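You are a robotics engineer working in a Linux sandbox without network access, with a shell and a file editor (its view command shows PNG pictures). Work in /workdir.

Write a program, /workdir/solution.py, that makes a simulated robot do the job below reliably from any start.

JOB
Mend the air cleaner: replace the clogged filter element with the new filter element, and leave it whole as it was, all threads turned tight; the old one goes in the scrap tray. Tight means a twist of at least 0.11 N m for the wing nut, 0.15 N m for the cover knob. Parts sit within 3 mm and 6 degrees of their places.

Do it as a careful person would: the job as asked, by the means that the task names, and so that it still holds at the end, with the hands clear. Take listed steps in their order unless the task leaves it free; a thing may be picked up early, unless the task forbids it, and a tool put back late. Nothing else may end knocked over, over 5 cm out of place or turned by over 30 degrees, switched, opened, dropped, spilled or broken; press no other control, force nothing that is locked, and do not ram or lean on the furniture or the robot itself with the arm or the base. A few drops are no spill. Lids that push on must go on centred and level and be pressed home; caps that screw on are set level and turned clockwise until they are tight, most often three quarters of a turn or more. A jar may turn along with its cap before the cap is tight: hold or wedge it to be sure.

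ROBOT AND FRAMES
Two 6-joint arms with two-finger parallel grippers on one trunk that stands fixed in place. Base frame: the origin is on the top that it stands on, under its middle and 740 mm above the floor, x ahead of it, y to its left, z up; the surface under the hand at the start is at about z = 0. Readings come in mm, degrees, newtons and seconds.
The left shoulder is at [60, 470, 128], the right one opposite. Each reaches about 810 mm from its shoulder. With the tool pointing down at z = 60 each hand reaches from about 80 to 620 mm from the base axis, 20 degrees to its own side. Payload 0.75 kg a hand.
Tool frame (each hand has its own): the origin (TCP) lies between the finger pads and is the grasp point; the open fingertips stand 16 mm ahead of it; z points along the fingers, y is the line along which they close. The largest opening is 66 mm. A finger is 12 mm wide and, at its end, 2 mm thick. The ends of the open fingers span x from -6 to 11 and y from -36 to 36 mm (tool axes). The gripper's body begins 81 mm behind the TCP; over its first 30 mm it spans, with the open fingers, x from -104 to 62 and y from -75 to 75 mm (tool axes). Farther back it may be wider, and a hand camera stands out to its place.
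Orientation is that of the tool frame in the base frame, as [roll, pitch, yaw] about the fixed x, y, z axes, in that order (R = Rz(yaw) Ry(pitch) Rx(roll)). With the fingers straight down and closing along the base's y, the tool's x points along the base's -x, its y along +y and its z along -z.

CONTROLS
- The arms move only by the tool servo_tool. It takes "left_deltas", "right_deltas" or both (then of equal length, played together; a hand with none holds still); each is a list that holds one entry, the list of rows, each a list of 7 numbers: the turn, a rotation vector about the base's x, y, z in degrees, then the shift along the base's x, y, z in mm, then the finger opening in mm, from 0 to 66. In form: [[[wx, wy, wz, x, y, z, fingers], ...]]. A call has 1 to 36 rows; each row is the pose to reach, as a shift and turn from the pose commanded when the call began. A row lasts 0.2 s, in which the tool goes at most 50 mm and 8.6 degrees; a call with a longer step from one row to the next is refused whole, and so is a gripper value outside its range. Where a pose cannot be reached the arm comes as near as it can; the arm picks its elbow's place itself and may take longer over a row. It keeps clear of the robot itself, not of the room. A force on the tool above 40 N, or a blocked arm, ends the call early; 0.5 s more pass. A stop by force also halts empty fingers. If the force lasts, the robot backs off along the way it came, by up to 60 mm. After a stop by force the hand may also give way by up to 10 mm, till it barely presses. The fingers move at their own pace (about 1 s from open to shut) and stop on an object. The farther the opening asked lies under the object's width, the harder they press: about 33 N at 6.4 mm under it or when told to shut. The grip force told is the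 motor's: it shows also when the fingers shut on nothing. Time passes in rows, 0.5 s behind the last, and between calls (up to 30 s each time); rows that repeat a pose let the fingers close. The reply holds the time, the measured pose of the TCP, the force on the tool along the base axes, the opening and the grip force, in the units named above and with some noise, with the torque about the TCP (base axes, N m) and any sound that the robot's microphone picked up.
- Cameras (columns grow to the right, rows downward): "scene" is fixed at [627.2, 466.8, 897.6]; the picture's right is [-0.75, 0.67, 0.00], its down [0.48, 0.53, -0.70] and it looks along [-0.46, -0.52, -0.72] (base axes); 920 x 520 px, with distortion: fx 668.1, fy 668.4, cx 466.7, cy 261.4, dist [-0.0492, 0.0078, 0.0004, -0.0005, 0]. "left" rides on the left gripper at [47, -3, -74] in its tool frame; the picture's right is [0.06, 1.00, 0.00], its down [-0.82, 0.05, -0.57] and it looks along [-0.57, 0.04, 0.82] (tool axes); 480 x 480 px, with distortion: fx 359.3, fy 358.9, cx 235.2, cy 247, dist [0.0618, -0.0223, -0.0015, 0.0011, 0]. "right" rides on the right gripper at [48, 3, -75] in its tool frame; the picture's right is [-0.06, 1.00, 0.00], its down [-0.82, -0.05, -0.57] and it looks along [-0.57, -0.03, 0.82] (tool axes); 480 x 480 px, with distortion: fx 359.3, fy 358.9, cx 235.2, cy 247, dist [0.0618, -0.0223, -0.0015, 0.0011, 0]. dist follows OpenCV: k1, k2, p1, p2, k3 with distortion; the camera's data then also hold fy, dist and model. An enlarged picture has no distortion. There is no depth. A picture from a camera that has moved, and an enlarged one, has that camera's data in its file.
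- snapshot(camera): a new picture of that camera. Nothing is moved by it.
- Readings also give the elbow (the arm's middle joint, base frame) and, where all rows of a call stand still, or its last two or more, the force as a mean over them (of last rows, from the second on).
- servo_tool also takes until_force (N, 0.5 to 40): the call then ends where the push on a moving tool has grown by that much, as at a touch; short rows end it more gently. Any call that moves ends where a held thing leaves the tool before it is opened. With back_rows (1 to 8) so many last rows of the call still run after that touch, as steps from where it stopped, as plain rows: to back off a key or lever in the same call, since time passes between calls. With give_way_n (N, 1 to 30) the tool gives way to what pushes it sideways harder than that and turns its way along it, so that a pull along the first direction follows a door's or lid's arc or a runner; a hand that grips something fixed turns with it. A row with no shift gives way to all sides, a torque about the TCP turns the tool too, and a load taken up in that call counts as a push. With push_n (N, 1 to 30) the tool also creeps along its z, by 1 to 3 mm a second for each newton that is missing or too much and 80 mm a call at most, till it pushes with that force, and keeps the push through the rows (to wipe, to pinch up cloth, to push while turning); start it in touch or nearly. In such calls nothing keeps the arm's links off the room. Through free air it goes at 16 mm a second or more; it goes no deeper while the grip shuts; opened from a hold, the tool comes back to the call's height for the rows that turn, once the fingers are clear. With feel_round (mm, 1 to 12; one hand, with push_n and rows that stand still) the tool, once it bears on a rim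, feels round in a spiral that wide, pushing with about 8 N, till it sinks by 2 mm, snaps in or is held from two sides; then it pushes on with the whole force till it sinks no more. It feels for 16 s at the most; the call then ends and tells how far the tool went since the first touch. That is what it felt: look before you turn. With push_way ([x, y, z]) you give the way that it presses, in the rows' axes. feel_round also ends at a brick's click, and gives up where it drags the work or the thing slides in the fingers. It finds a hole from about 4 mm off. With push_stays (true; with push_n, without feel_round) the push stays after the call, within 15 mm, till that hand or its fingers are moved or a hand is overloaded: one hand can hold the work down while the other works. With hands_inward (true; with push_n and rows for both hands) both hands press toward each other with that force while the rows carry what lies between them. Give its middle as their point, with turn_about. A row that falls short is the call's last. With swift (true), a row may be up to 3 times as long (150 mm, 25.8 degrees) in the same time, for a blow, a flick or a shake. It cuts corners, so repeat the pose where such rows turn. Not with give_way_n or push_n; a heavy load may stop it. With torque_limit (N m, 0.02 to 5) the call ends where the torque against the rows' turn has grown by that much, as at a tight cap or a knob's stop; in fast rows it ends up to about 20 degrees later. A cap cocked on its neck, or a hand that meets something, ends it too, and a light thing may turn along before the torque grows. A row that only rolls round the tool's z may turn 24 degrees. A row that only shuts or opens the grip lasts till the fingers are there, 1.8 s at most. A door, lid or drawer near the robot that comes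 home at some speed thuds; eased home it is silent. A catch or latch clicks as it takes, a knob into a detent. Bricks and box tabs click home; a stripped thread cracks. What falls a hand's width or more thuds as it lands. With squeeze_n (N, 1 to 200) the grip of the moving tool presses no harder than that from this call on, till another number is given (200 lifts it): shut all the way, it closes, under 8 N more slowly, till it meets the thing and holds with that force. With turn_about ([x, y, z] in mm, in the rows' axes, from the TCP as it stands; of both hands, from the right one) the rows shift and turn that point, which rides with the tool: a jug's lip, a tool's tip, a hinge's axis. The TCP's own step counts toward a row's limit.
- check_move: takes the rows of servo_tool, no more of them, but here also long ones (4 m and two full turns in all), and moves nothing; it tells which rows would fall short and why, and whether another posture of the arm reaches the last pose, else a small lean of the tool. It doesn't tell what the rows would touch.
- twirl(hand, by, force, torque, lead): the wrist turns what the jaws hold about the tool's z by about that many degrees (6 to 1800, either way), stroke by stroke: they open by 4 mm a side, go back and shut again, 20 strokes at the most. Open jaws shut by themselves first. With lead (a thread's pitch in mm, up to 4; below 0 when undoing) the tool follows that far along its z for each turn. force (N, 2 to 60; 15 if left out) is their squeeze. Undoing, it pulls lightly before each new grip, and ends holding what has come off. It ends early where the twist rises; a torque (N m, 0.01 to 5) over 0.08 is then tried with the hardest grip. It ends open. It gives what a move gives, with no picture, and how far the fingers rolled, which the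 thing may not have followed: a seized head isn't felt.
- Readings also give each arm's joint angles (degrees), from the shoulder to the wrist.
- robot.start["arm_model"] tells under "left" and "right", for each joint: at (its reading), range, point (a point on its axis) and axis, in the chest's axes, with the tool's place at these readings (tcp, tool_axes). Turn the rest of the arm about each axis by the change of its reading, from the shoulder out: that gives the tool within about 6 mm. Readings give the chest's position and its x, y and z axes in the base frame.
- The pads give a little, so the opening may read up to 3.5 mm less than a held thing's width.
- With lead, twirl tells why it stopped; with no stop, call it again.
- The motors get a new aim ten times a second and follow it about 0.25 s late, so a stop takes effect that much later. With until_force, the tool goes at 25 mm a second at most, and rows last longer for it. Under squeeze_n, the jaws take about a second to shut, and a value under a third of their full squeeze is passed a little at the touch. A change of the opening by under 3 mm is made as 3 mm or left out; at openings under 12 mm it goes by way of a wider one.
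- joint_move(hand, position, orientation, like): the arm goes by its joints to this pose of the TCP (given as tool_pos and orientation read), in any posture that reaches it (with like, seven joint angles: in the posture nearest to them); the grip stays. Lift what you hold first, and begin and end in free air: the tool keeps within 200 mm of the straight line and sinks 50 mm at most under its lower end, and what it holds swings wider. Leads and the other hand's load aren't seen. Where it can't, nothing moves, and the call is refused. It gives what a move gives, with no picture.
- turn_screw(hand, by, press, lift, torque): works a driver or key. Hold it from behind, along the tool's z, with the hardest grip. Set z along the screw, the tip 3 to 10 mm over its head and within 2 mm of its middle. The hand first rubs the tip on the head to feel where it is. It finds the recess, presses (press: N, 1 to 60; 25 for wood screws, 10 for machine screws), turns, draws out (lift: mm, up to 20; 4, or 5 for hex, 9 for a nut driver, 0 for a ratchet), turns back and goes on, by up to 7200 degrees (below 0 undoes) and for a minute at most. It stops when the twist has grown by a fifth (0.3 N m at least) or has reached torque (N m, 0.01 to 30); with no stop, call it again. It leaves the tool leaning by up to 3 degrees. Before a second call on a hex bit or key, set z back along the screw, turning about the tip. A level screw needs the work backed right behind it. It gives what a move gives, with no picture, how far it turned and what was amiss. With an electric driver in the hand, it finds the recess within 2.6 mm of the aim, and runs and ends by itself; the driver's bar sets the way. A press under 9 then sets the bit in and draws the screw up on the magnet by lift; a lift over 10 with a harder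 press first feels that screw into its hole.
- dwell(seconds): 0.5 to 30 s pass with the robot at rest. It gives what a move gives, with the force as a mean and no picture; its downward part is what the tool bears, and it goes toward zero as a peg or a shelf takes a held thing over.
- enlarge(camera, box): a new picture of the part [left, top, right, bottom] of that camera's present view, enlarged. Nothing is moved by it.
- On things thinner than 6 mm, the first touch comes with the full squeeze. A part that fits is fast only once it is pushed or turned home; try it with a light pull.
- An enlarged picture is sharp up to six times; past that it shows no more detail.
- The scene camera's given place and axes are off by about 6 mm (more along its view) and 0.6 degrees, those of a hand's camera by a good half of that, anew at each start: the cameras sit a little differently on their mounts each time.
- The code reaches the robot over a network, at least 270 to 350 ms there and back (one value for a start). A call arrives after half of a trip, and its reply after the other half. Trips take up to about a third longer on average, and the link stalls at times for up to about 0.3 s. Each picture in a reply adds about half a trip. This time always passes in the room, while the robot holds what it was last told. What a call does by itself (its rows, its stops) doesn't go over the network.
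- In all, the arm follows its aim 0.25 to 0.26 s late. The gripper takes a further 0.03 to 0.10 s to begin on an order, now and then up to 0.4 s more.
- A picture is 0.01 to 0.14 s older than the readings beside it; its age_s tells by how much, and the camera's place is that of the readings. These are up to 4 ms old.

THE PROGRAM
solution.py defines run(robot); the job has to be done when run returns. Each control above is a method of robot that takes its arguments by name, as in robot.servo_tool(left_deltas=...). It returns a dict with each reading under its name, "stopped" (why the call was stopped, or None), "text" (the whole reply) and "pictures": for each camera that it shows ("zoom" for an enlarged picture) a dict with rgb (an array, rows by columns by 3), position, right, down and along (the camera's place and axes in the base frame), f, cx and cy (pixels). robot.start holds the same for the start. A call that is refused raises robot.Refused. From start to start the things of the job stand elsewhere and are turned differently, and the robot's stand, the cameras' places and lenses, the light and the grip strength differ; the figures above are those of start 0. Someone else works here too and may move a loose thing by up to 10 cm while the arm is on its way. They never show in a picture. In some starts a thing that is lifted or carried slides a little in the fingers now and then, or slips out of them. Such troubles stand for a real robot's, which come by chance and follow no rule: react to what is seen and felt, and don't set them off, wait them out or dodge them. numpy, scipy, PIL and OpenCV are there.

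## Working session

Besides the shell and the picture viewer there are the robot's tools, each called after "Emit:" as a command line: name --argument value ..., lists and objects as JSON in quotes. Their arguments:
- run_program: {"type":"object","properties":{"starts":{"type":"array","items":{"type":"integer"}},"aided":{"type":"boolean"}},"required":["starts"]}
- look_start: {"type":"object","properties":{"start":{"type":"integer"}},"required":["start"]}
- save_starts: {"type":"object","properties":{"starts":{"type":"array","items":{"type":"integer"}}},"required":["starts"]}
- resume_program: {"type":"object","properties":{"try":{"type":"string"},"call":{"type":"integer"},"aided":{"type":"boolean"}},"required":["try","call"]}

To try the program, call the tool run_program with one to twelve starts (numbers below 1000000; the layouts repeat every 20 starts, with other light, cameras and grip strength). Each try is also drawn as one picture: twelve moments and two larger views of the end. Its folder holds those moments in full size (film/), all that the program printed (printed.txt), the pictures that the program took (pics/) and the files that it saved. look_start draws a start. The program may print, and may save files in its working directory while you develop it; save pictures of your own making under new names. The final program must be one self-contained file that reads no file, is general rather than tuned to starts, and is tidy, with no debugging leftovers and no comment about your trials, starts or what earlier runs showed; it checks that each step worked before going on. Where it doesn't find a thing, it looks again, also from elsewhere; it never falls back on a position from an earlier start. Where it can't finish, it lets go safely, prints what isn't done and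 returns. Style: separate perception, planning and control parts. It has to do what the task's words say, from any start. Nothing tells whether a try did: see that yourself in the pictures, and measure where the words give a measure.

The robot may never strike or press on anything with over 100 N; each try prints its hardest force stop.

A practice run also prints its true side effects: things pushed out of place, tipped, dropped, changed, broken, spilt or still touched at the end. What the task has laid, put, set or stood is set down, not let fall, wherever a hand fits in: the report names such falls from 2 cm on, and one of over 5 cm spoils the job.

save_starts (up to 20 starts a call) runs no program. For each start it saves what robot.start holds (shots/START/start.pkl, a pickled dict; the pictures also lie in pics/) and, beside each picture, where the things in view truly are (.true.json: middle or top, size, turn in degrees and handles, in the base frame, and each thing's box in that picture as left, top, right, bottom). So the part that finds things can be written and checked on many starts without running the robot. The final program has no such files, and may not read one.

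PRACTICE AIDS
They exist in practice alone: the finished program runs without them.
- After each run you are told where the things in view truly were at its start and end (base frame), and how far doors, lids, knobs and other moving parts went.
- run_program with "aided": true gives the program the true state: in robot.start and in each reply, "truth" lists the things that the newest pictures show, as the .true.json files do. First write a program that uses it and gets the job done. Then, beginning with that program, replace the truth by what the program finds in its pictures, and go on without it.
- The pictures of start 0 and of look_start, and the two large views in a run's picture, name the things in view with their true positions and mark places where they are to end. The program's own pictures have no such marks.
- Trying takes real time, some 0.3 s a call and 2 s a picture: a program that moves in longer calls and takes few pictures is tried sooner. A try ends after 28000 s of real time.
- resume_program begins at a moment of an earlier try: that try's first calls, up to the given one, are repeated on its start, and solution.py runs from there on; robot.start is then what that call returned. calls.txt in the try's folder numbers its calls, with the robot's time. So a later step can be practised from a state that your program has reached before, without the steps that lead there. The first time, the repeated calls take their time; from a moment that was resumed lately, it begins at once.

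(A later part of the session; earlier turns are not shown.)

```bash
cd /workdir && wc -l src/*.py && cat src/a_head.py src/b_shapes.py && cat dev/build.sh
```

```text
   96 src/a_head.py
  157 src/b_shapes.py
  366 src/c_vision.py
  150 src/d_plan.py
   48 src/e_chain.py
  328 src/f_arm.py
  627 src/g_job.py
   10 src/z_run.py
 1782 total
"""Replace the clogged filter element of an air cleaner with a two-armed robot.

Lengths are in mm and angles in degrees. Poses are 4 x 4 matrices.
"""
from collections import namedtuple
from functools import partial
from itertools import product

import cv2
import numpy as np
from scipy.optimize import least_squares
from scipy.spatial.transform import Rotation


class Trouble(Exception):
    """A step could not be done."""


# ======================================================================
# Geometry
# ======================================================================

def turn(vector):
    """Rotation matrix of a rotation vector."""
    return cv2.Rodrigues(np.radians(np.asarray(vector, float)))[0]


def turn_vector(matrix):
    return Rotation.from_matrix(matrix).as_rotvec(degrees=True)


def axes_of(directions):
    """Rotation matrix with these three rounded directions as its columns."""
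    return Rotation.from_matrix(np.array(directions, float).T).as_matrix()


def pose(position=(0, 0, 0), axes=None):
    result = np.eye(4)
    result[:3, 3] = position
    if axes is not None:
        result[:3, :3] = axes
    return result


def upright(position, yaw=0.0):
    """Pose of a thing that stands level, with its long side along the yaw."""
    return pose(position, turn([0, 0, yaw]))


def downward(position, heading):
    """Hand pose with the fingers straight down and the camera looking along the heading."""
    return pose(position, turn([0, 0, heading]) @ np.diag([-1.0, 1.0, -1.0]))


def inverse(a):
    return pose(-a[:3, 3] @ a[:3, :3], a[:3, :3].T)


def carried(a, points):
    return np.asarray(points, float) @ a[:3, :3].T + a[:3, 3]


def nudged(a, step):
    """The pose shifted by step[:3] and turned about its own origin by step[3:]."""
    step = np.asarray(step, float)
    axes = turn(step[3:]) @ a[:3, :3] if len(step) > 3 else a[:3, :3]
    return pose(a[:3, 3] + step[:3], axes)


def gap(a, b):
    """The step that takes pose a to pose b."""
    return np.r_[b[:3, 3] - a[:3, 3], turn_vector(b[:3, :3] @ a[:3, :3].T)]


def yaw_of(a):
    return np.degrees(np.arctan2(a[1, 0], a[0, 0]))


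def heading_of(hand):
    return np.degrees(np.arctan2(-hand[1, 0], -hand[0, 0]))


def tilt_of(a):
    return np.degrees(np.arccos(min(1.0, abs(a[2, 2]))))


def wrapped(angle, period=360.0):
    return (angle + period / 2) % period - period / 2


def along(heading):
    return np.array([np.cos(np.radians(heading)), np.sin(np.radians(heading)), 0.0])


def norm(vector):
    return float(np.linalg.norm(vector))


# ======================================================================
# Shapes of the things: convex pieces, listed from the bottom up, with the
# origin under the middle and x along the long side. A piece without a
# colour only hides what lies behind it.
# ======================================================================

Piece = namedtuple("Piece", "colour points")


def oval(length, width, z, centre=(0, 0)):
    """Level outline with half-round ends; a circle if length and width are equal."""
    angles = np.radians(np.r_[np.linspace(-90, 90, 17), np.linspace(90, 270, 17)])
    ends = np.repeat([1, -1], 17) * (length - width) / 2
    return np.c_[centre[0] + ends + width / 2 * np.cos(angles),
                 centre[1] + width / 2 * np.sin(angles), np.full(34, float(z))]


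def oblong(length, width, z):
    return np.array([[i * length / 2, j * width / 2, z] for i, j in ((1, 1), (-1, 1), (-1, -1), (1, -1))], float)


def block(colour, length, width, low, high, bevel=0.0, outline=oval, **where):
    """A prism whose top and bottom edges are bevelled."""
    levels = ((low, bevel), (low + bevel, 0), (high - bevel, 0), (high, bevel))
    return Piece(colour, np.vstack([outline(length - 2 * cut, width - 2 * cut, z, **where) for z, cut in levels]))


def face(colour, length, width, z):
    return Piece(colour, oval(length, width, z))


def placed(shape, where):
    return [Piece(piece.colour, carried(where, piece.points)) for piece in shape]


def plain(shape):
    return [Piece(None, piece.points) for piece in shape]


def corners_of(shape):
    return np.vstack([piece.points for piece in shape])


def middle_of(shape):
    """The point on the shape's axis at the height of what shows of it."""
    return np.array([0, 0, corners_of([piece for piece in shape if piece.colour])[:, 2].mean()])


def mirrored(piece, axis):
    return [piece, Piece(piece.colour, piece.points * (1 - 2 * np.eye(3)[axis]))]


FINGERTIPS = 16.2  # how far they stand ahead of the grasp point


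def fingers(opening):
    """Both fingers in the hand's axes."""
    corners = np.array([[x, y, FINGERTIPS] for x in (5.7, -4.2) for y in (-0.1, 1.6)]
                       + [[x, y, -54] for x in (21.1, -25.5) for y in (4.9, 28.2)])
    return mirrored(Piece("black", corners + [0, opening / 2, 0]), 1)


def finger_roots(opening):
    corners = np.array([[x, y, z] for x in (24, -30) for y in (22, 60) for z in (-44, -60)])
    return mirrored(Piece(None, corners + [0, opening / 2, 0]), 1)


def element(colour):
    return [block(None, 83, 45, 0, 41), block(colour, 83, 45, 41, 46, 0.9)]


def toppled_element():
    """The old element on its flat side."""
    shape = [block("sooty", 83, 45, 0, 5, 0.9), block("sooty", 80, 42, 5, 41), block("sooty", 83, 45, 41, 46, 0.9)]
    return placed(shape, pose([0, 23, 22.5], turn([90, 0, 0])))


def star_knob():
    levels = ((15.8, 4.4), (17.4, 7), (17.4, 18.4), (14.3, 22))
    return [block("dark grey", 18, 18, 0, 6)] + [
        Piece("dark grey", np.array([radius * along(phase + angle) + [0, 0, z]
                                     for radius, z in levels for angle in range(0, 360, 60)])) for phase in (0, 30)]


def wing_nut():
    """Its upright faces mirror what lies around, so only those that look up have a colour."""
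    crest = [(4.5, 7.8), (13, 17.3), (17.7, 17.3)]
    sides, top = (np.array([[x, y, z] for x, z in profile for y in (-1.4, 1.4)])
                  for profile in (crest + [(19, 12), (7, 1)], crest))
    return ([block(None, 15.8, 15.8, 0, 7.8)] + mirrored(Piece(None, sides), 0)
            + [face("grey", 15.8, 15.8, 7.8), face("not grey", 8.8, 8.8, 7.8)] + mirrored(Piece("grey", top), 0))


PLATE = [block("green", 190, 120, 0, 10, 0.5, oblong)] + [
    block("grey", 8.7, 8.7, 10, 16.5, 0.8, centre=(i * 83.1, j * 48.1)) for i in (1, -1) for j in (1, -1)
] + [block(None, 127, 84, 10, 30)]
STUD_TIP = 117.0
SLEEVE_TOP = 60.0
TRAY_FLOOR = 4.0


class Thing:
    """period is the turn after which it looks the same (0 if it is round); colour is what it is sought by."""

    def __init__(self, name, shape, period, colour=None):
        self.name, self.shape, self.period = name, shape, period
        self.height = corners_of(shape)[:, 2].max()
        self.colour = colour or next((piece.colour for piece in shape if piece.colour), None)


class Part(Thing):
    """A loose part of the cleaner.

    seat: the height of its underside on the cleaner; bore: how far above that its hole meets the stud;
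    hold: the height of the hand above its underside; width, opening, squeeze: how it is gripped.
    """

    def __init__(self, name, shape, period, seat, bore, hold, width, opening, squeeze=200):
        super().__init__(name, shape, period)
        self.seat, self.bore, self.hold = seat, bore, hold
        self.width, self.opening, self.squeeze = width, opening, squeeze
        self.bulky = width > 40  # the fingers line up with its sides, and it blocks the hand's view


KNOB = Part("cover knob", star_knob(), 30, seat=110, bore=0, hold=21, width=33, opening=50)
COVER = Part("cover", [block("red", 118.2, 76, 3, 49), block("red", 67.6, 52.6, 45, 84, 3.3)], 180,
             seat=26, bore=80, hold=78, width=51.5, opening=66)
NUT = Part("wing nut", wing_nut(), 180, seat=84, bore=0, hold=18.4, width=15, opening=50)
WASHER = Part("wide washer", [block("yellow", 34, 34, 0, 4, 0.5)], 0,
              seat=80, bore=0, hold=15, width=34, opening=52)
SEAL = Part("sealing washer", [block("blue", 27.5, 27.5, 0, 8, 0.9)], 0,
            seat=72, bore=0, hold=18.2, width=27, opening=44, squeeze=10)
OLD_ELEMENT = Part("clogged filter element", element("brown"), 180,
                   seat=26, bore=42, hold=53.5, width=44.6, opening=54)
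NEW_ELEMENT = Part("new filter element", element("orange"), 180,
                   seat=26, bore=42, hold=53.5, width=44.6, opening=54)
TOPPLED_ELEMENT = Part(OLD_ELEMENT.name, toppled_element(), 180,
                       seat=26, bore=0, hold=47, width=45.6, opening=66)
PARTS = (KNOB, COVER, NUT, WASHER, SEAL, OLD_ELEMENT, NEW_ELEMENT, TOPPLED_ELEMENT)
SCRAP = (OLD_ELEMENT, TOPPLED_ELEMENT)  # the old element may go into the tray on its side if it has fallen over
TIGHT = {NUT: 0.11, KNOB: 0.15}  # N m
PITCH, THREAD_LENGTH = 1.05, 6.8

SLEEVE = Thing("foam sleeve", [block(None, 96, 58, 0, 34), face("pale", 96, 58, 34), face("not pale", 85, 47, 34)], 180)
CLEANER = Thing("air cleaner", PLATE + placed(COVER.shape, pose([0, 0, COVER.seat]))
                + placed(KNOB.shape, pose([0, 0, KNOB.seat])), 180, "red")
OPEN_CLEANER = Thing("open air cleaner", plain(PLATE) + [
    block(None, 96, 58, 26, 72), block(None, 34, 34, 72, 84), block(None, 8, 8, 84, STUD_TIP)], 180)
TRAY = Thing("scrap tray", [block(None, 160, 120, 0, 30, 0, oblong), Piece("grey", oblong(158, 118, 30))], 180)
POST = Thing("post", [block(None, 90, 90, 0, 500)], 0)
RESERVED = Thing("room for the old element", plain(OLD_ELEMENT.shape), 180)


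def stud(above):
    return [block(None, 6, 6, above, STUD_TIP)] if above < STUD_TIP else []
cd /workdir; cat src/[a-y]_*.py "$@" > solution.py
```

```bash
cd /workdir && cat src/d_plan.py
```

```text
# ======================================================================
# Planning: free room on the bench
# ======================================================================

CELL = 5
CORNER = np.array([-300, -750])
TALL = 500.0


def hand_boxes(opening):
    """The room that a hand needs: least x, greatest x, half width (hand's axes) and height of the underside."""
    return [(-10, 10, opening / 2 + 8, -17), (-17, 15, opening / 2 + 18, 5), (-28, 24, opening / 2 + 34, 30),
            (20, 85, 32, 55), (-108, 60, 78, 76)]


def spiral(count):
    """The sideways offset of each further try at a hole."""
    return 0.8 * np.sqrt(count) * along(137.5 * count)


def bench_opening(part):
    return min(66.0, part.width + 24)


class Bench:
    """The poses of the things on the bench, and a map of where bare wood has been seen."""

    def __init__(self):
        self.cells = np.moveaxis(np.mgrid[:200, :300], 0, -1) * CELL + CORNER
        self.bare = np.zeros(self.cells.shape[:2], bool)
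        self.covered, self.blocked = np.zeros_like(self.bare), np.zeros_like(self.bare)
        self.places = {}

    def _cells_under(self, view, mask):
        """The cells that the marked pixels of a view show, without specks."""
        points = np.c_[self.cells.reshape(-1, 2), np.zeros(self.bare.size)]
        pixels = view.pixels(points).astype(np.float32).reshape(self.cells.shape)
        marked = cv2.remap(mask.astype(np.float32), pixels, None, cv2.INTER_LINEAR) > 0.5
        steep = np.linalg.norm(self.cells - view.camera[:2, 3], axis=2) < 1.8 * view.camera[2, 3]
        return cv2.morphologyEx((marked & steep).astype(np.uint8), cv2.MORPH_OPEN, np.ones((3, 3))) > 0

    def _footprint(self, points):
        mask = np.zeros(self.bare.shape, np.uint8)
        cv2.fillConvexPoly(mask, cv2.convexHull(np.round((points[:, :2] - CORNER)[:, ::-1] / CELL).astype(np.int32)), 1)
        return mask

    def _pieces(self, without=()):
        return [piece for thing, where in self.places.items() if thing not in without
                for piece in placed(thing.shape, where)]

    def add_view(self, view):
        self.bare |= self._cells_under(view, view.likeness("wood")) & ~self.blocked

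    def block(self, cells):
        self.blocked |= cells
        self.bare &= ~cells

    def surprises(self, view, position):
        """The cells around a position that were bare but now show something that is not on the map."""
        unknown = (view.likeness("wood") < 0.5) & ~view.hidden & (view.paint(self._pieces([RESERVED]), 10) < 0)
        return self._cells_under(view, unknown) & self.bare & (np.linalg.norm(self.cells - position[:2], axis=2) < 120)

    def put(self, thing, where):
        """Note where a thing has been seen, if it has. The bench counts as bare under it and right around it."""
        if where is not None:
            self.places[thing] = where
            self.covered |= cv2.dilate(self._footprint(carried(where, corners_of(thing.shape))), np.ones((9, 9))) > 0

    def obstacles(self, *without):
        """Points (x, y, height) of the things. Where no bare wood has been seen, something tall is taken to stand."""
        bare = cv2.morphologyEx((self.bare | self.covered).astype(np.uint8), cv2.MORPH_CLOSE, np.ones((7, 7)))
        heights = np.where(bare, 0.0, TALL)
        for piece in self._pieces(without):
            heights = np.maximum(heights, self._footprint(piece.points) * piece.points[:, 2].max())
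        return np.c_[self.cells[heights > 0], heights[heights > 0]]


def clearance(obstacles, hand, boxes):
    """The least sideways distance from the boxes of a hand to the points that lie higher than their undersides."""
    x, y, z = carried(inverse(hand), obstacles[np.abs(obstacles[:, :2] - hand[:2, 3]).max(axis=1) < 180]).T
    return min(np.min(np.maximum.reduce([low - x, x - high, np.abs(y) - half])[-z > underside], initial=60.0)
               for low, high, half, underside in boxes)


def footing(part, where):
    """What a grip has to follow of a part's pose: not the yaw of a round part, nor a tilt that shows poorly."""
    if part.bulky and tilt_of(where) > 4:
        return where
    return upright(where[:3, 3], yaw_of(where) if part.period >= 180 else 0)


def plan_grip(obstacles, arm, part, where, wanted, leans):
    """The hand's pose for a part: as clear as can be, near the wanted heading, and leaning only where it has to."""
    near = obstacles[(np.abs(obstacles[:, :2] - where[:2, 3]).max(axis=1) < 200) & (obstacles[:, 2] > where[2, 3] + 3)]
    layers = np.vstack([np.minimum(near[near[:, 2] > z], [np.inf, np.inf, z + 15]) for z in range(0, 220, 15)])
    choices = []
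    for spin, lean in product((0, 180) if part.period >= 180 else wanted + np.arange(-180, 180, 15), leans):
        tips = footing(part, where) @ downward([0, 0, part.hold - FINGERTIPS + abs(lean) / 15], spin)
        hand = tips @ pose(axes=turn([0, lean, 0])) @ pose([0, 0, -FINGERTIPS])
        free = min(15.0, clearance(layers, hand, hand_boxes(bench_opening(part))))
        merit = free + 4 * min(0, free - 2) - abs(wrapped(heading_of(hand) - wanted)) / 30 - 14 * (lean != 0)
        choices.append((merit, hand))
    hands = [hand for _, hand in sorted(choices, key=lambda choice: -choice[0]) if abs(arm.twist(hand)) < 160]
    return next((hand for hand in hands if can_come_to(arm, part, hand)), hands[0])


def backed_off(hand, part, distance):
    """The pose from which the hand comes to a grip: along the sides of a bulky part, else from straight above."""
    return hand @ pose([0, 0, -distance]) if part.bulky else nudged(hand, [0, 0, distance])


def can_come_to(arm, part, hand):
    return arm.at_ease(hand) and arm.at_ease(backed_off(hand, part, 60))


def plan_release(arm, where, heading):
    """The hand's pose for setting the held part down. A small part rights itself, so the hand stays upright for it."""
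    hand = arm.pose_for(where, heading)
    return hand if arm.part.bulky else downward(hand[:3, 3], heading_of(hand))


def can_take(arm, part, position, margin=0):
    top = position + [0, 0, part.hold + 66]
    return arm.reach_left(top) > margin and norm((top - arm.shoulder)[:2]) > 130 + 10 * margin


def plan_place(obstacles, arms, part, heading, near):
    """A roomy place for a part, close to a point, where each of the arms can take it."""
    length, width, _ = np.ptp(corners_of(part.shape), axis=0)
    room = 60 if part.height > 60 else 35
    outline = [(-length / 2, length / 2, width / 2, -TALL)]
    positions = np.array([[x, y, 0.0] for x in range(40, 500, 10) for y in range(-400, 401, 10)])
    best, best_score = None, -np.inf
    for position in positions[np.argsort(np.linalg.norm(positions - near, axis=1))]:
        distance = norm(position - near)
        if -distance < best_score:
            break
        if not all(can_take(arm, part, position, 8) for arm in arms):
            continue
        hands = [downward(position + [0, 0, part.hold], arm.facing(position, heading)) for arm in arms]
        free = min(clearance(obstacles, hand, hand_boxes(bench_opening(part))) for hand in hands)
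        apart = clearance(obstacles, hands[0], outline)
        score = 20 * min(0, free - 15) + 8 * min(0, apart - room) - distance
        if free > 0 and apart > 8 and score > best_score:
            best, best_score = upright(position, heading), score
    if best is None:
        raise Trouble(f"there is no room for the {part.name}")
    return best
```

```bash
cd /workdir && sed -n 1,330p src/g_job.py
```

```text
# ======================================================================
# The job
# ======================================================================

CLEAR_HEIGHT = 140.0
NOT_HOME = 3.0  # a part that sits higher than this over its seat has not gone on


class Workplace:
    """Takes the two arms about the bench and keeps track of what lies where."""

    def __init__(self, robot):
        self.robot = robot
        self.arms = [Arm(robot, side) for side in ("left", "right")]
        self.bench = Bench()
        self.busy = None  # the arm that is out over the bench
        self.setbacks = 0  # in the present step; after each, a round part is taken from another side
        self.arm = self.cleaner = self.axis = self.heading = None

    # ---- Moving about ----

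    def other(self, arm):
        return self.arms[arm is self.arms[0]]

    @staticmethod
    def station(arm, ahead, inward, swing):
        side = np.sign(arm.shoulder[1])
        return downward(arm.shoulder + [ahead, -side * inward, 170], -side * swing)

    def withdraw(self, arm):
        """Take a hand to its own side of the bench."""
        self.fly(arm, self.station(arm, 160, 90, 45))
        self.busy = None

    def fly(self, arm, hand, opening=None):
        """Go to a pose by way of a height at which the hand and its load clear everything."""
        if self.busy is self.other(arm):
            self.withdraw(self.busy)
        self.busy, start = arm, arm.hand
        height = CLEAR_HEIGHT + (arm.part.hold if arm.part else 25)
        route = []
        if norm((hand - start)[:2, 3]) > 15 or abs(arm.twist(hand) - arm.twist(start)) > 15:
            route = [arm.within_reach(nudged(end, [0, 0, height - end[2, 3]]))
                     for end in (start, hand) if end[2, 3] < height - 2]
        arm.travel(*route, hand, opening=None if arm.part else opening)
        arm.anchor()

    def approach(self, arm, hand, height, opening=None):
        self.fly(arm, nudged(hand, [0, 0, height + 21]), opening)
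        arm.hover(hand, height)

    # ---- Looking about ----

    def view_from(self, arm, hand):
        self.fly(arm, arm.within_reach(hand), 66)
        view = arm.look()
        if arm.part:
            view.hide(placed(arm.part.shape, arm.load), 20)
        return view

    def view_of(self, arm, where, swing=0):
        """A view from above of a place on the bench."""
        heading = arm.bearing(where[:3, 3]) + swing
        return self.view_from(arm, downward(np.r_[where[:2, 3], 220] - 65 * along(heading), heading))

    def lookouts(self, arm):
        """Views of an arm's half of the bench."""
        for station in ((110, 80, 120), (130, 80, 85), (280, 90, 90), (250, 300, 90), (90, 270, 90)):
            yield self.view_from(arm, self.station(arm, *station))

    def first_views(self):
        yield View(self.robot.snapshot(camera="scene")["pictures"]["scene"])
        for arm in self.arms:
            yield from self.lookouts(arm)

    def views_around(self, arm, where):
        for swing in (0, 70, -70):
            yield self.view_of(arm, where, swing)

    def search_views(self, arm, near):
        yield from self.views_around(arm, near)
        for each in (arm, self.other(arm)):
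            yield from self.lookouts(each)

    def survey(self):
        """Find the things, choose the arm that works on the cleaner and learn the errors of both arms."""
        for arm in self.arms:
            self.withdraw(arm)
        cleaner = spare = None
        for view in self.first_views():
            cleaner = find(view, CLEANER, spread=LOOSELY) if cleaner is None else cleaner
            spare = find(view, NEW_ELEMENT, spread=LOOSELY) if spare is None else spare
            if cleaner is not None and spare is not None:
                break
        else:
            raise Trouble("the air cleaner or the new filter element is nowhere to be seen")
        self.axis = cleaner[:3, 3] * [1, 1, 0]
        self.cleaner = upright(self.axis, yaw_of(cleaner))
        self.arm = max(self.arms, key=lambda arm: min(arm.reach_left(self.axis), arm.reach_left(spare[:3, 3])))
        self.heading = self.arm.facing(self.axis, yaw_of(cleaner))
        self.bench.put(CLEANER, self.cleaner)
        self.bench.put(OPEN_CLEANER, self.cleaner)
        self.bench.put(NEW_ELEMENT, spare)
        for arm in (self.other(self.arm), self.arm):
            self.calibrate(arm)
            for view in self.lookouts(arm):
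                self.bench.add_view(view)
                for thing in (NEW_ELEMENT, TRAY):
                    self.bench.put(thing, find(view, thing, self.bench.places.get(thing)))
        self.bench.places[POST] = pose(self.arm.errors[6:9])
        if TRAY not in self.bench.places and self.take_stock(self.other(self.arm), self.cleaner, [TRAY]):
            raise Trouble("the scrap tray is nowhere to be seen")

    def calibrate(self, arm):
        """Look at the cleaner from several sides and fit the arm's errors to how it shows."""
        ahead, side = arm.facing(self.axis, self.heading), np.sign(arm.shoulder[1])
        posts = [(0, 110, 215), (25, 180, 185), (-25, 170, 185)]
        if arm is self.arm:
            posts += [(-45, 45, 190), (0, 20, 172), (70, 25, 185), (120, 40, 185), (155, 20, 172)]
        sightings = []
        for swing, back, z in posts:
            heading = ahead + side * swing
            view = self.view_from(arm, downward(self.axis - back * along(heading) + [0, 0, z], heading))
            radius = 15 if len(sightings) > 1 else 70
            seen = locate(view, CLEANER.shape, self.cleaner, radius, 0 if sightings else 30, LOOSELY)
            if convincing(seen):
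                sightings.append((arm.angles, self.cleaner @ inverse(seen.pose) @ arm.hand))
                arm.fit_errors(sightings)
                view.camera = arm.hand @ arm.mount
                self.bench.add_view(view)
        if len(sightings) < 0.6 * len(posts):
            raise Trouble(f"the {arm.side} hand's camera does not make out the air cleaner")

    def loose_things(self):
        return [thing for thing in (TRAY, *PARTS) if thing in self.bench.places]

    def take_stock(self, arm, near, things):
        """Look around a place, then over the whole bench, till these things are found. Returns those that are not."""
        for view in self.search_views(arm, near):
            found = {thing: find(view, thing, self.bench.places.get(thing, near)) for thing in things}
            for thing, where in found.items():
                self.bench.put(thing, where)
            self.bench.add_view(view)
            things = [thing for thing in things if found[thing] is None]
            if not things:
                break
        return things

    def checked(self, arm, plan):
        """Plan a place on the bench and look at it; plan anew if something has been moved there."""
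        for _ in range(3):
            where = plan()
            view = self.view_of(arm, where)
            if not self.bench.surprises(view, where[:3, 3]).any():
                return where
            for thing in self.loose_things():
                last = self.bench.places[thing]
                seen = find(view, thing, last)
                if seen is not None and 5 < norm((seen - last)[:2, 3]) < 130:
                    self.bench.put(thing, seen)
            self.bench.block(self.bench.surprises(view, where[:3, 3]))
        return plan()

    def see_on_bench(self, view, thing):
        """The pose of a thing, which is sought where it was last seen and else anywhere in the view."""
        last = self.bench.places[thing]
        seen = locate(view, thing.shape, last, 12, thing.period)
        as_expected = seen.contrast > 0.65 and seen.support > 0.4 and norm((seen.pose - last)[:3, 3]) < 3
        where = seen.pose if as_expected or convincing(seen) else find(view, thing, last)
        if where is None:
            raise Trouble(f"the {thing.name} is not where it was")
        self.bench.put(thing, where)
        return where

    def see_held(self, arm):
        """Measure how the held part lies in the fingers. Tells whether that is anything like it should."""
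        part, view = arm.part, arm.look()
        if norm(arm.load[:2, 3] - self.axis[:2]) < 10:
            view.hide(self.stud_over(part, arm.load[2, 3]))
        for rocking in (3, 0.3):  # a slight lean shows too poorly to be believed
            seen = locate(view, part.shape, arm.load, 6, 0 if part.bulky else min(part.period, 72),
                          (3, 1, 2, 0.3, rocking, 1 if part.bulky else 6))
            if norm(gap(arm.load, seen.pose)[3:5]) > (1.8 if part is NEW_ELEMENT else 4):
                break
        if convincing(seen):
            arm.held = inverse(arm.hand) @ seen.pose
        return convincing(seen)

    def stud_over(self, part, z):
        """What sticks out of a part that sits at that height."""
        return placed(stud(z + (8 if part is NUT else part.height)), self.cleaner)

    # ---- Picking up and putting down ----

    def grip_at(self, arm, part, where):
        heading = arm.facing(self.axis, self.heading) + (part.period < 180) * (0, 45, -45)[self.setbacks % 3]
        obstacles = self.bench.obstacles(part, RESERVED, CLEANER if COVER in self.bench.places else None)
        return plan_grip(obstacles, arm, part, where, heading, [0] if arm.part else [0, -22, 22])

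    def pick(self, arm, part):
        """Take a part from where it lies."""
        for _ in range(5):
            aim = self.grip_at(arm, part, self.bench.places[part])
            grip = inverse(footing(part, self.bench.places[part])) @ aim
            self.approach(arm, backed_off(aim, part, 40), 0, bench_opening(part))
            hand = footing(part, self.see_on_bench(arm.look(), part)) @ grip
            if norm(gap(aim, hand)[:3]) < 8 and abs(gap(aim, hand)[5]) < 10:
                break
        else:
            raise Trouble(f"the hand does not get over the {part.name}")
        if part.bulky and tilt_of(hand) > 12:
            arm.go_straight(backed_off(hand, part, 15))
            arm.shift(hand)
        elif arm.glide(backed_off(hand, part, 6), longest=9) > 0:
            raise Trouble(f"the fingers ran into something at the {part.name}")
        else:
            arm.settle(nudged(hand, [0, 0, -2 if part is WASHER else 0]), 6 if part in SCRAP else 3)
        where = self.see_on_bench(arm.look(), part)
        ahead, aside, below = (inverse(arm.hand) @ footing(part, where) @ grip)[:3, 3]
        if abs(ahead) > (10 if part in SCRAP else 4) or abs(aside) > 4 or below > 4:
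            raise Trouble(f"the fingers are not around the {part.name}")
        arm.grasp(part, where)
        del self.bench.places[part]
        arm.rise(40)

    def set_down(self, arm, where):
        """Stand the held part at a place and let go of it."""
        part = arm.part
        heading = heading_of(self.grip_at(arm, part, where))
        self.approach(arm, plan_release(arm, where, heading), 20)
        lies_well = self.see_held(arm)
        hand = plan_release(arm, where, heading)
        if lies_well and arm.glide(nudged(hand, [0, 0, 7])) > 7:
            raise Trouble(f"something is in the way of the {part.name}")
        arm.glide(nudged(hand, [0, 0, -8]), longest=3, force=3.5)
        self.bench.put(part, upright([*arm.load[:2, 3], where[2, 3]], yaw_of(arm.load)))
        arm.release(bench_opening(part))
        arm.rise(40)
        self.see_on_bench(arm.look(), part)

    def taker_of(self, part):
        """The arm that takes a part from the bench to where it is to end."""
        if part in SCRAP:
            return max(self.arms, key=lambda arm: arm.reach_left(self.bench.places[TRAY][:3, 3]))
        return self.arm

    def room_for(self, arm, part):
        """A place near the cleaner where an arm can put a part down for the arm that is to take it."""
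        obstacles = self.bench.obstacles(RESERVED if part in SCRAP else None)
        if self.taker_of(part) is arm:
            return plan_place(obstacles, [arm], part, self.heading, self.axis - 60 * along(self.heading))
        return plan_place(obstacles, self.arms, part, self.heading, self.axis * [1, 0, 0])

    def park(self, arm):
        plan = partial(self.room_for, arm, arm.part)
        self.set_down(arm, plan() if arm.part.bulky else self.checked(arm, plan))


class Job(Workplace):
    """The work on the cleaner's stud, and the order of the steps."""

    def __init__(self, robot):
        super().__init__(robot)
        self.raised = dict.fromkeys(PARTS, 0.0)  # how far above its seat a part sits while it is on the stud
        self.homes = {}  # where each part showed on the stud, seen from the hand that was about to take it
        self.dodge = np.zeros(2)  # how far the new element is aimed away from where it has caught on the sleeve
        self.to_do = ([("take off", self.remove, part) for part in (KNOB, COVER, NUT, WASHER, SEAL, OLD_ELEMENT)]
                      + [("fit", self.install, part) for part in (NEW_ELEMENT, SEAL, WASHER, NUT, COVER, KNOB)]
                      + [("scrap", self.scrap, OLD_ELEMENT)])

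    # ---- Seeing parts on the stud ----

    def height_of(self, part):
        return part.seat + max(0.0, self.raised[part])

    def sight_on_stud(self, view, part, z):
        """The pose of a part that is taken to sit on the stud at that height, and how far off that it shows."""
        seen = locate(view, part.shape, nudged(self.cleaner, [0, 0, z]), 4, 0 if part.bulky else part.period,
                      (1.5, 1.5, 1.5, 0.5, 0.5, 4))
        return seen.pose, norm(seen.pose[:3, 3] - self.axis - [0, 0, z]) if convincing(seen) else np.inf

    def see_on_stud(self, part):
        view = self.arm.look()
        view.hide(self.stud_over(part, self.height_of(part)))
        where, miss = self.sight_on_stud(view, part, self.height_of(part))
        if miss > 5:
            raise Trouble(f"the {part.name} is not in its place")
        return where

    def seek_on_stud(self, part):
        """Tells whether a part is on the stud at any height, and notes that height."""
        expected = self.height_of(part)
        for swing in (0, 40):
            heading = self.heading + swing * np.sign(self.arm.shoulder[1])
            z = max(STUD_TIP + 12, expected + part.hold + 35)
            view = self.view_from(self.arm, downward(self.axis + [0, 0, z], heading))
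            view.hide(self.stud_over(part, expected))
            miss, z = self.sight_on_stud(view, part, expected)[1], expected
            if miss > 3:
                others = np.arange(part.seat, STUD_TIP - part.bore + 3, 6)
                miss, z = min([(miss - 1, z)] + [(self.sight_on_stud(view, part, z)[1], z) for z in others])
            if miss < 4:
                self.raised[part] = z - part.seat
                return True
        return False

    def see_sleeve(self):
        for back, z in ((15, 125), (35, 145), (50, 170)):
            view = self.view_from(self.arm, downward(self.axis - back * along(self.heading) + [0, 0, z], self.heading))
            view.hide(placed(stud(OLD_ELEMENT.seat), self.cleaner))
            seen = locate(view, SLEEVE.shape, nudged(self.cleaner, [0, 0, OLD_ELEMENT.seat]), 16, 30,
                          (3, 3, 0.5, 0.3, 0.3, 5))
            if convincing(seen):
                return seen.pose
        raise Trouble("the foam sleeve is not in its place")

    def centre_sleeve(self):
        """Slide the loose sleeve to the middle if it is off. Returns the place for the element that goes into it."""
        arm, z = self.arm, SLEEVE_TOP + 5
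        middle = np.mean([self.homes.get(part, self.cleaner)[:2, 3] for part in (WASHER, SEAL, OLD_ELEMENT)], axis=0)
        for allowed in (1.2, 1.2, 1.4, 1.6, 2.0, 2.5):
            sleeve = self.see_sleeve()
            offset, skew = sleeve[:2, 3] - middle, wrapped(yaw_of(sleeve) - self.heading, 180)
            if norm(offset) < allowed and abs(skew) < 2.5:
                return upright([*(middle + 0.8 * offset + self.dodge), 0], yaw_of(sleeve))
            hand = downward([*sleeve[:2, 3], z], self.heading + skew)
            self.approach(arm, hand, 20, 66)
            if arm.glide(hand, longest=5) > 3:
```

```bash
cd /workdir && sed -n 330,640p src/g_job.py; cat src/z_run.py
```

```text
            if arm.glide(hand, longest=5) > 3:
                raise Trouble("the fingers ran into something at the foam sleeve")
            arm.trim(hand)
            arm.grip(53)
            arm.shift(downward([*middle, z], self.heading))
            arm.grip(66)
            arm.rise(40)
        raise Trouble("the foam sleeve does not stay in the middle")

    # ---- Off the stud and onto it ----

    def over_stud(self, part, heading):
        return downward(self.axis + [0, 0, self.height_of(part) + part.hold], heading)

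    def grasp_on_stud(self, part):
        arm, hand = self.arm, self.over_stud(part, self.heading)
        self.approach(arm, hand, 28, part.opening)
        hand[:2, 3] = (hand[:2, 3] + self.see_on_stud(part)[:2, 3]) / 2
        arm.glide(nudged(hand, [0, 0, 7]))
        if arm.glide(hand, longest=3.5) > 3:
            raise Trouble(f"the fingers ran into something at the {part.name}")
        arm.relax()
        where = self.see_on_stud(part)
        self.homes.setdefault(part, where)
        arm.grasp(part, upright([*where[:2, 3], self.height_of(part)], yaw_of(where)))

    def lift_off(self, arm):
        """Draw the held part up off the stud, if it is on it. Tells whether it is free."""
        if norm(arm.load[:2, 3] - self.axis[:2]) > 15 or arm.load[2, 3] > STUD_TIP + 6:
            return True
        top = nudged(arm.hand, [0, 0, STUD_TIP + 9 - arm.load[2, 3]])
        for count in range(7):
            aim = nudged(top, spiral(count))
            if count:
                arm.glide(nudged(aim, [0, 0, arm.hand[2, 3] - top[2, 3] - 4]), longest=2.5, force=3)
            if arm.glide(aim, longest=8, force=10) < 3:
                return True
        return False

    def slide_on(self, part, heading, home):
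        """Lower the held part over the stud, feeling round in a spiral wherever it catches."""
        arm, level, count = self.arm, STUD_TIP - part.bore, 0
        self.raised[part] = THREAD_LENGTH if part in TIGHT else 0.0
        rest = self.height_of(part)
        enough = rest + NOT_HOME * (2 if part is NUT else 1)
        arm.nose = part.hold if part is NEW_ELEMENT else 0.0

        def hand(z):
            return arm.pose_for(upright(np.r_[home[:2, 3], z] + spiral(count), yaw_of(home)), heading)

        for _ in range(24):
            error, reached = gap(arm.hand, hand(level)), np.inf
            if norm(error[:2]) < 4 and norm(error[3:]) < 2.2:
                arm.glide(hand(level + 4), longest=4.5)
                arm.trim(hand(level + 4))
                arm.glide(hand(rest - 5), longest=3.5, force=4)
                reached = arm.load[2, 3]
                if reached > enough:
                    level, count = reached, (count + 1) % 9 if reached > level - 4 else 0
                    arm.glide(hand(level + 7.5), longest=9, force=10)
            elif part is NEW_ELEMENT and level < SLEEVE_TOP + 5:
                self.dodge += np.clip(8 * arm.load[:2, 2], -0.7, 0.7)  # it swings toward the end that has caught
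                raise Trouble(f"the {part.name} catches on the foam sleeve")
            else:
                level = STUD_TIP - part.bore
                self.lift_off(arm)
                self.approach(arm, hand(level), 13)
            if not self.see_held(arm):
                raise Trouble(f"the {part.name} lies askew in the fingers")
            if max(reached, arm.load[2, 3] - NOT_HOME) <= enough:
                return
        raise Trouble(f"the {part.name} does not go on")

    # ---- Threads ----

    def sweep(self):
        """The least and greatest heading of a screwing stroke. They keep the wrist off its stops and the post."""
        bearing = self.arm.bearing(self.axis)
        middle = bearing - np.clip(bearing, -65, 65)
        return middle - 90, middle + 90

    def sweep_heading(self):
        return self.arm.bearing(self.axis) + self.arm.twist(self.arm.hand)

    def grasp_to_turn(self, part, way):
        """Take a fresh hold of the knob or the nut, to turn it anticlockwise (way 1) or clockwise (-1)."""
        arm, start = self.arm, self.sweep()[way < 0]
        hand = self.over_stud(part, start)
        if norm((hand - arm.hand)[:3, 3]) > 15 or arm.opening != part.opening:
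            self.approach(arm, hand, 14, part.opening)
        else:
            arm.travel(nudged(hand, [0, 0, 12]), pace=20)
        where = upright(self.axis + [0, 0, self.height_of(part)], start)
        if part is NUT:
            wings = yaw_of(self.see_on_stud(NUT))
            heading = start + way * np.clip((way * (wings - start) + 35) % 180 - 35, -10, 120)
            hand, where = self.over_stud(part, heading), upright(where[:3, 3], wings)
            if abs(heading - start) > 8:
                arm.travel(nudged(hand, [0, 0, 16]), pace=20)
            arm.grip(23)
        if arm.glide(hand, longest=4) > 3.5:
            raise Trouble(f"the fingers ran into something at the {part.name}")
        if arm.hand[2, 3] < hand[2, 3] - 2.5:
            arm.glide(hand, longest=4)
        arm.grasp(part, where)

    def follows_pull(self):
        return self.arm.glide(nudged(self.arm.hand, [0, 0, 5]), longest=2, force=5) == 0

    def unscrew(self, part):
        """Turn a part until it comes free, and keep hold of it."""
        arm = self.arm
        for _ in range(24):
            self.grasp_to_turn(part, 1)
            angle = self.sweep()[1] - self.sweep_heading()
            if not arm.roll(self.axis, angle, PITCH * angle / 360, pace=15):
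                raise Trouble(f"the hand was stopped while it turned the {part.name}")
            self.raised[part] = min(self.raised[part] + PITCH * angle / 360, THREAD_LENGTH)
            if self.raised[part] > 4.4 and self.follows_pull():
                return
            arm.release(part.opening)
            if part not in self.homes and self.raised[part] > 2.5:
                self.homes[part] = self.see_on_stud(part)
        raise Trouble(f"the {part.name} does not come off")

    def screw_tight(self, part):
        arm, (end, _) = self.arm, self.sweep()
        while self.raised[part] > -3 * PITCH:
            fresh = arm.part is not None
            if not fresh:
                self.grasp_to_turn(part, -1)
            start = self.sweep_heading()
            pace = 5 if self.raised[part] < 1.7 else 7.5 if fresh else 15
            ran = arm.roll(self.axis, end - start, PITCH * (end - start) / 360, 3 if fresh else 0, pace, torque_limit=0.12)
            tight = not ran and self.wind_up(part, end - 10)
            if fresh and part is KNOB and self.follows_pull():
                raise Trouble("the cover knob has not caught its thread")
            self.raised[part] -= PITCH * max(start - self.sweep_heading(), 30) / 360
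            arm.release(part.opening)
            if tight:
                return
        raise Trouble(f"the {part.name} does not get tight")

    def wind_up(self, part, end):
        """Turn on in small steps. Tells whether the twist has come to well over what counts as tight."""
        peak = 0.0
        for _ in range(50):
            if self.sweep_heading() < end:
                break
            torque = self.arm.wind(4)
            peak = max(peak, torque)
            if peak > TIGHT[part] + 0.19 or (peak > TIGHT[part] + 0.1 and torque < 0.6 * peak):
                return True
        return False

    # ---- The steps ----

    def move_to_room(self, part):
        """Take a part that lies awkwardly with whichever hand can, and stand it in a roomy place."""
        for arm in (self.arm, self.other(self.arm)):
            if can_come_to(arm, part, self.grip_at(arm, part, self.bench.places[part])):
                self.pick(arm, part)
                return self.free_hand(arm)
        raise Trouble(f"neither hand can take the {part.name} where it lies")

    def fetch(self, arm, part):
        """Take a part from the bench. If the arm cannot take it from straight above, it is first moved."""
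        where = self.checked(arm, lambda: self.bench.places[part])
        if not can_take(arm, part, where[:3, 3]) or tilt_of(self.grip_at(arm, part, where)) > 12:
            self.move_to_room(part)
        self.pick(arm, part)

    def remove(self, part):
        if part in self.bench.places:
            return
        if part.bulky:
            self.checked(self.arm, partial(self.room_for, self.arm, part))
        if part in TIGHT:
            self.unscrew(part)
        else:
            self.grasp_on_stud(part)
        if not self.lift_off(self.arm):
            raise Trouble(f"the {part.name} sticks on the stud")
        self.park(self.arm)

    def install(self, part):
        arm = self.arm
        if self.raised[part] > NOT_HOME:
            self.remove(part)
        if part in self.bench.places:
            home = self.centre_sleeve() if part is NEW_ELEMENT else self.homes.get(part, self.cleaner)
            self.fetch(arm, part)
            self.slide_on(part, self.sweep()[1] if part in TIGHT else self.heading, home)
        if part in TIGHT:
            self.screw_tight(part)
        elif arm.part:
            arm.release(part.opening)
        arm.rise(25)
        if not self.seek_on_stud(part) or self.raised[part] > NOT_HOME:
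            raise Trouble(f"the {part.name} has not gone home")

    def in_tray(self, part):
        """Look for the tray. Tells whether a part has been set down inside it."""
        arm = self.taker_of(part)
        if self.take_stock(arm, self.bench.places[TRAY], [TRAY]):
            raise Trouble("the scrap tray is nowhere to be seen")
        return np.all(np.abs((inverse(self.bench.places[TRAY]) @ self.bench.places[part])[:2, 3]) < 40)

    def scrap(self, part):
        for _ in range(3):
            if self.in_tray(part):
                return
            arm = self.taker_of(part)
            self.fetch(arm, part)
            self.set_down(arm, nudged(self.bench.places[TRAY], [0, 0, TRAY_FLOOR]))
        raise Trouble(f"the {part.name} does not get into the tray")

    # ---- Mishaps ----

    def free_hand(self, arm):
        """Put down whatever a hand holds, or leave it on the stud if it is fast there."""
        if arm.part and self.lift_off(arm):
            self.park(arm)
        elif arm.opening == 0:
            arm.release(min(66.0, arm.width + 16))

    @staticmethod
    def let_go(arm):
        """Lower what a hand still holds till it rests on something, and open the fingers."""
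        if arm.part:
            arm.glide(nudged(arm.hand, [0, 0, -arm.hand[2, 3]]), longest=5)
            arm.release(66)

    def seek(self, arm, part, near):
        """Find all that lies about, and with it a part that may have fallen. Returns the part in the form that it has."""
        forms = [form for form in PARTS if form.name == part.name]
        for form in forms:
            self.bench.places.pop(form, None)
        missing = self.take_stock(arm, near, list({*forms, *self.loose_things()}))
        for form in forms:
            if form not in missing:
                near = self.bench.places[form]
                if lies_flat(near) and norm((near - self.cleaner)[:2, 3]) > 120:  # else it may lie on the plate
                    return form
        for spot in (self.cleaner, near):
            views = list(self.views_around(self.arm, spot))
            for form in forms:
                where = find_fallen(views, form, spot)
                if where is not None:
                    self.bench.put(form, where)
                    return form
        raise Trouble(f"the {part.name} is nowhere to be seen")

    def recover(self, part):
        """Free the hands, find out where the part is now, and move it to the bench if it lies awry."""
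        arm = self.busy or self.arm
        near = self.bench.places.get(part, arm.hand)
        for each in (arm, self.other(arm)):
            self.free_hand(each)
        if part not in self.bench.places and self.seek_on_stud(part):
            if not part.bulky or self.raised[part] <= NOT_HOME:
                return
        form = self.seek(arm, part, near)
        where = self.bench.places[form]
        if form in SCRAP:
            self.to_do = [(verb, step, form if each is part else each) for verb, step, each in self.to_do]
        if norm((where - self.cleaner)[:2, 3]) < 2.5 and tilt_of(where) < 4:  # it is on the stud after all
            self.raised[form] = self.bench.places.pop(form)[2, 3] - form.seat
        elif not lies_flat(where):
            self.move_to_room(form)

    def do_next_step(self, tries=8):
        for self.setbacks in range(tries):
            try:
                if self.setbacks:
                    self.recover(self.to_do[0][2])
                _, step, part = self.to_do[0]
                step(part)
                del self.to_do[0]
                return
            except Trouble:
                if self.setbacks == tries - 1:
                    raise

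    def mend(self):
        self.survey()
        self.bench.places[RESERVED] = self.room_for(self.arm, OLD_ELEMENT)
        while self.to_do:
            self.do_next_step()

    def leave(self):
        """Let go safely and take both hands away."""
        for arm in sorted(self.arms, key=lambda arm: arm is not self.busy):
            for action in (self.free_hand, self.let_go, self.withdraw):
                try:
                    action(arm)
                except (Trouble, self.robot.Refused) as trouble:
                    print(f"While clearing the {arm.side} hand: {trouble}.")


def run(robot):
    job = Job(robot)
    try:
        job.mend()
    except (Trouble, robot.Refused) as trouble:
        print(f"Stopped because {trouble}.")
        print("Not done: " + "; ".join(f"{verb} the {part.name}" for verb, _, part in job.to_do) + ".")
    job.leave()
```

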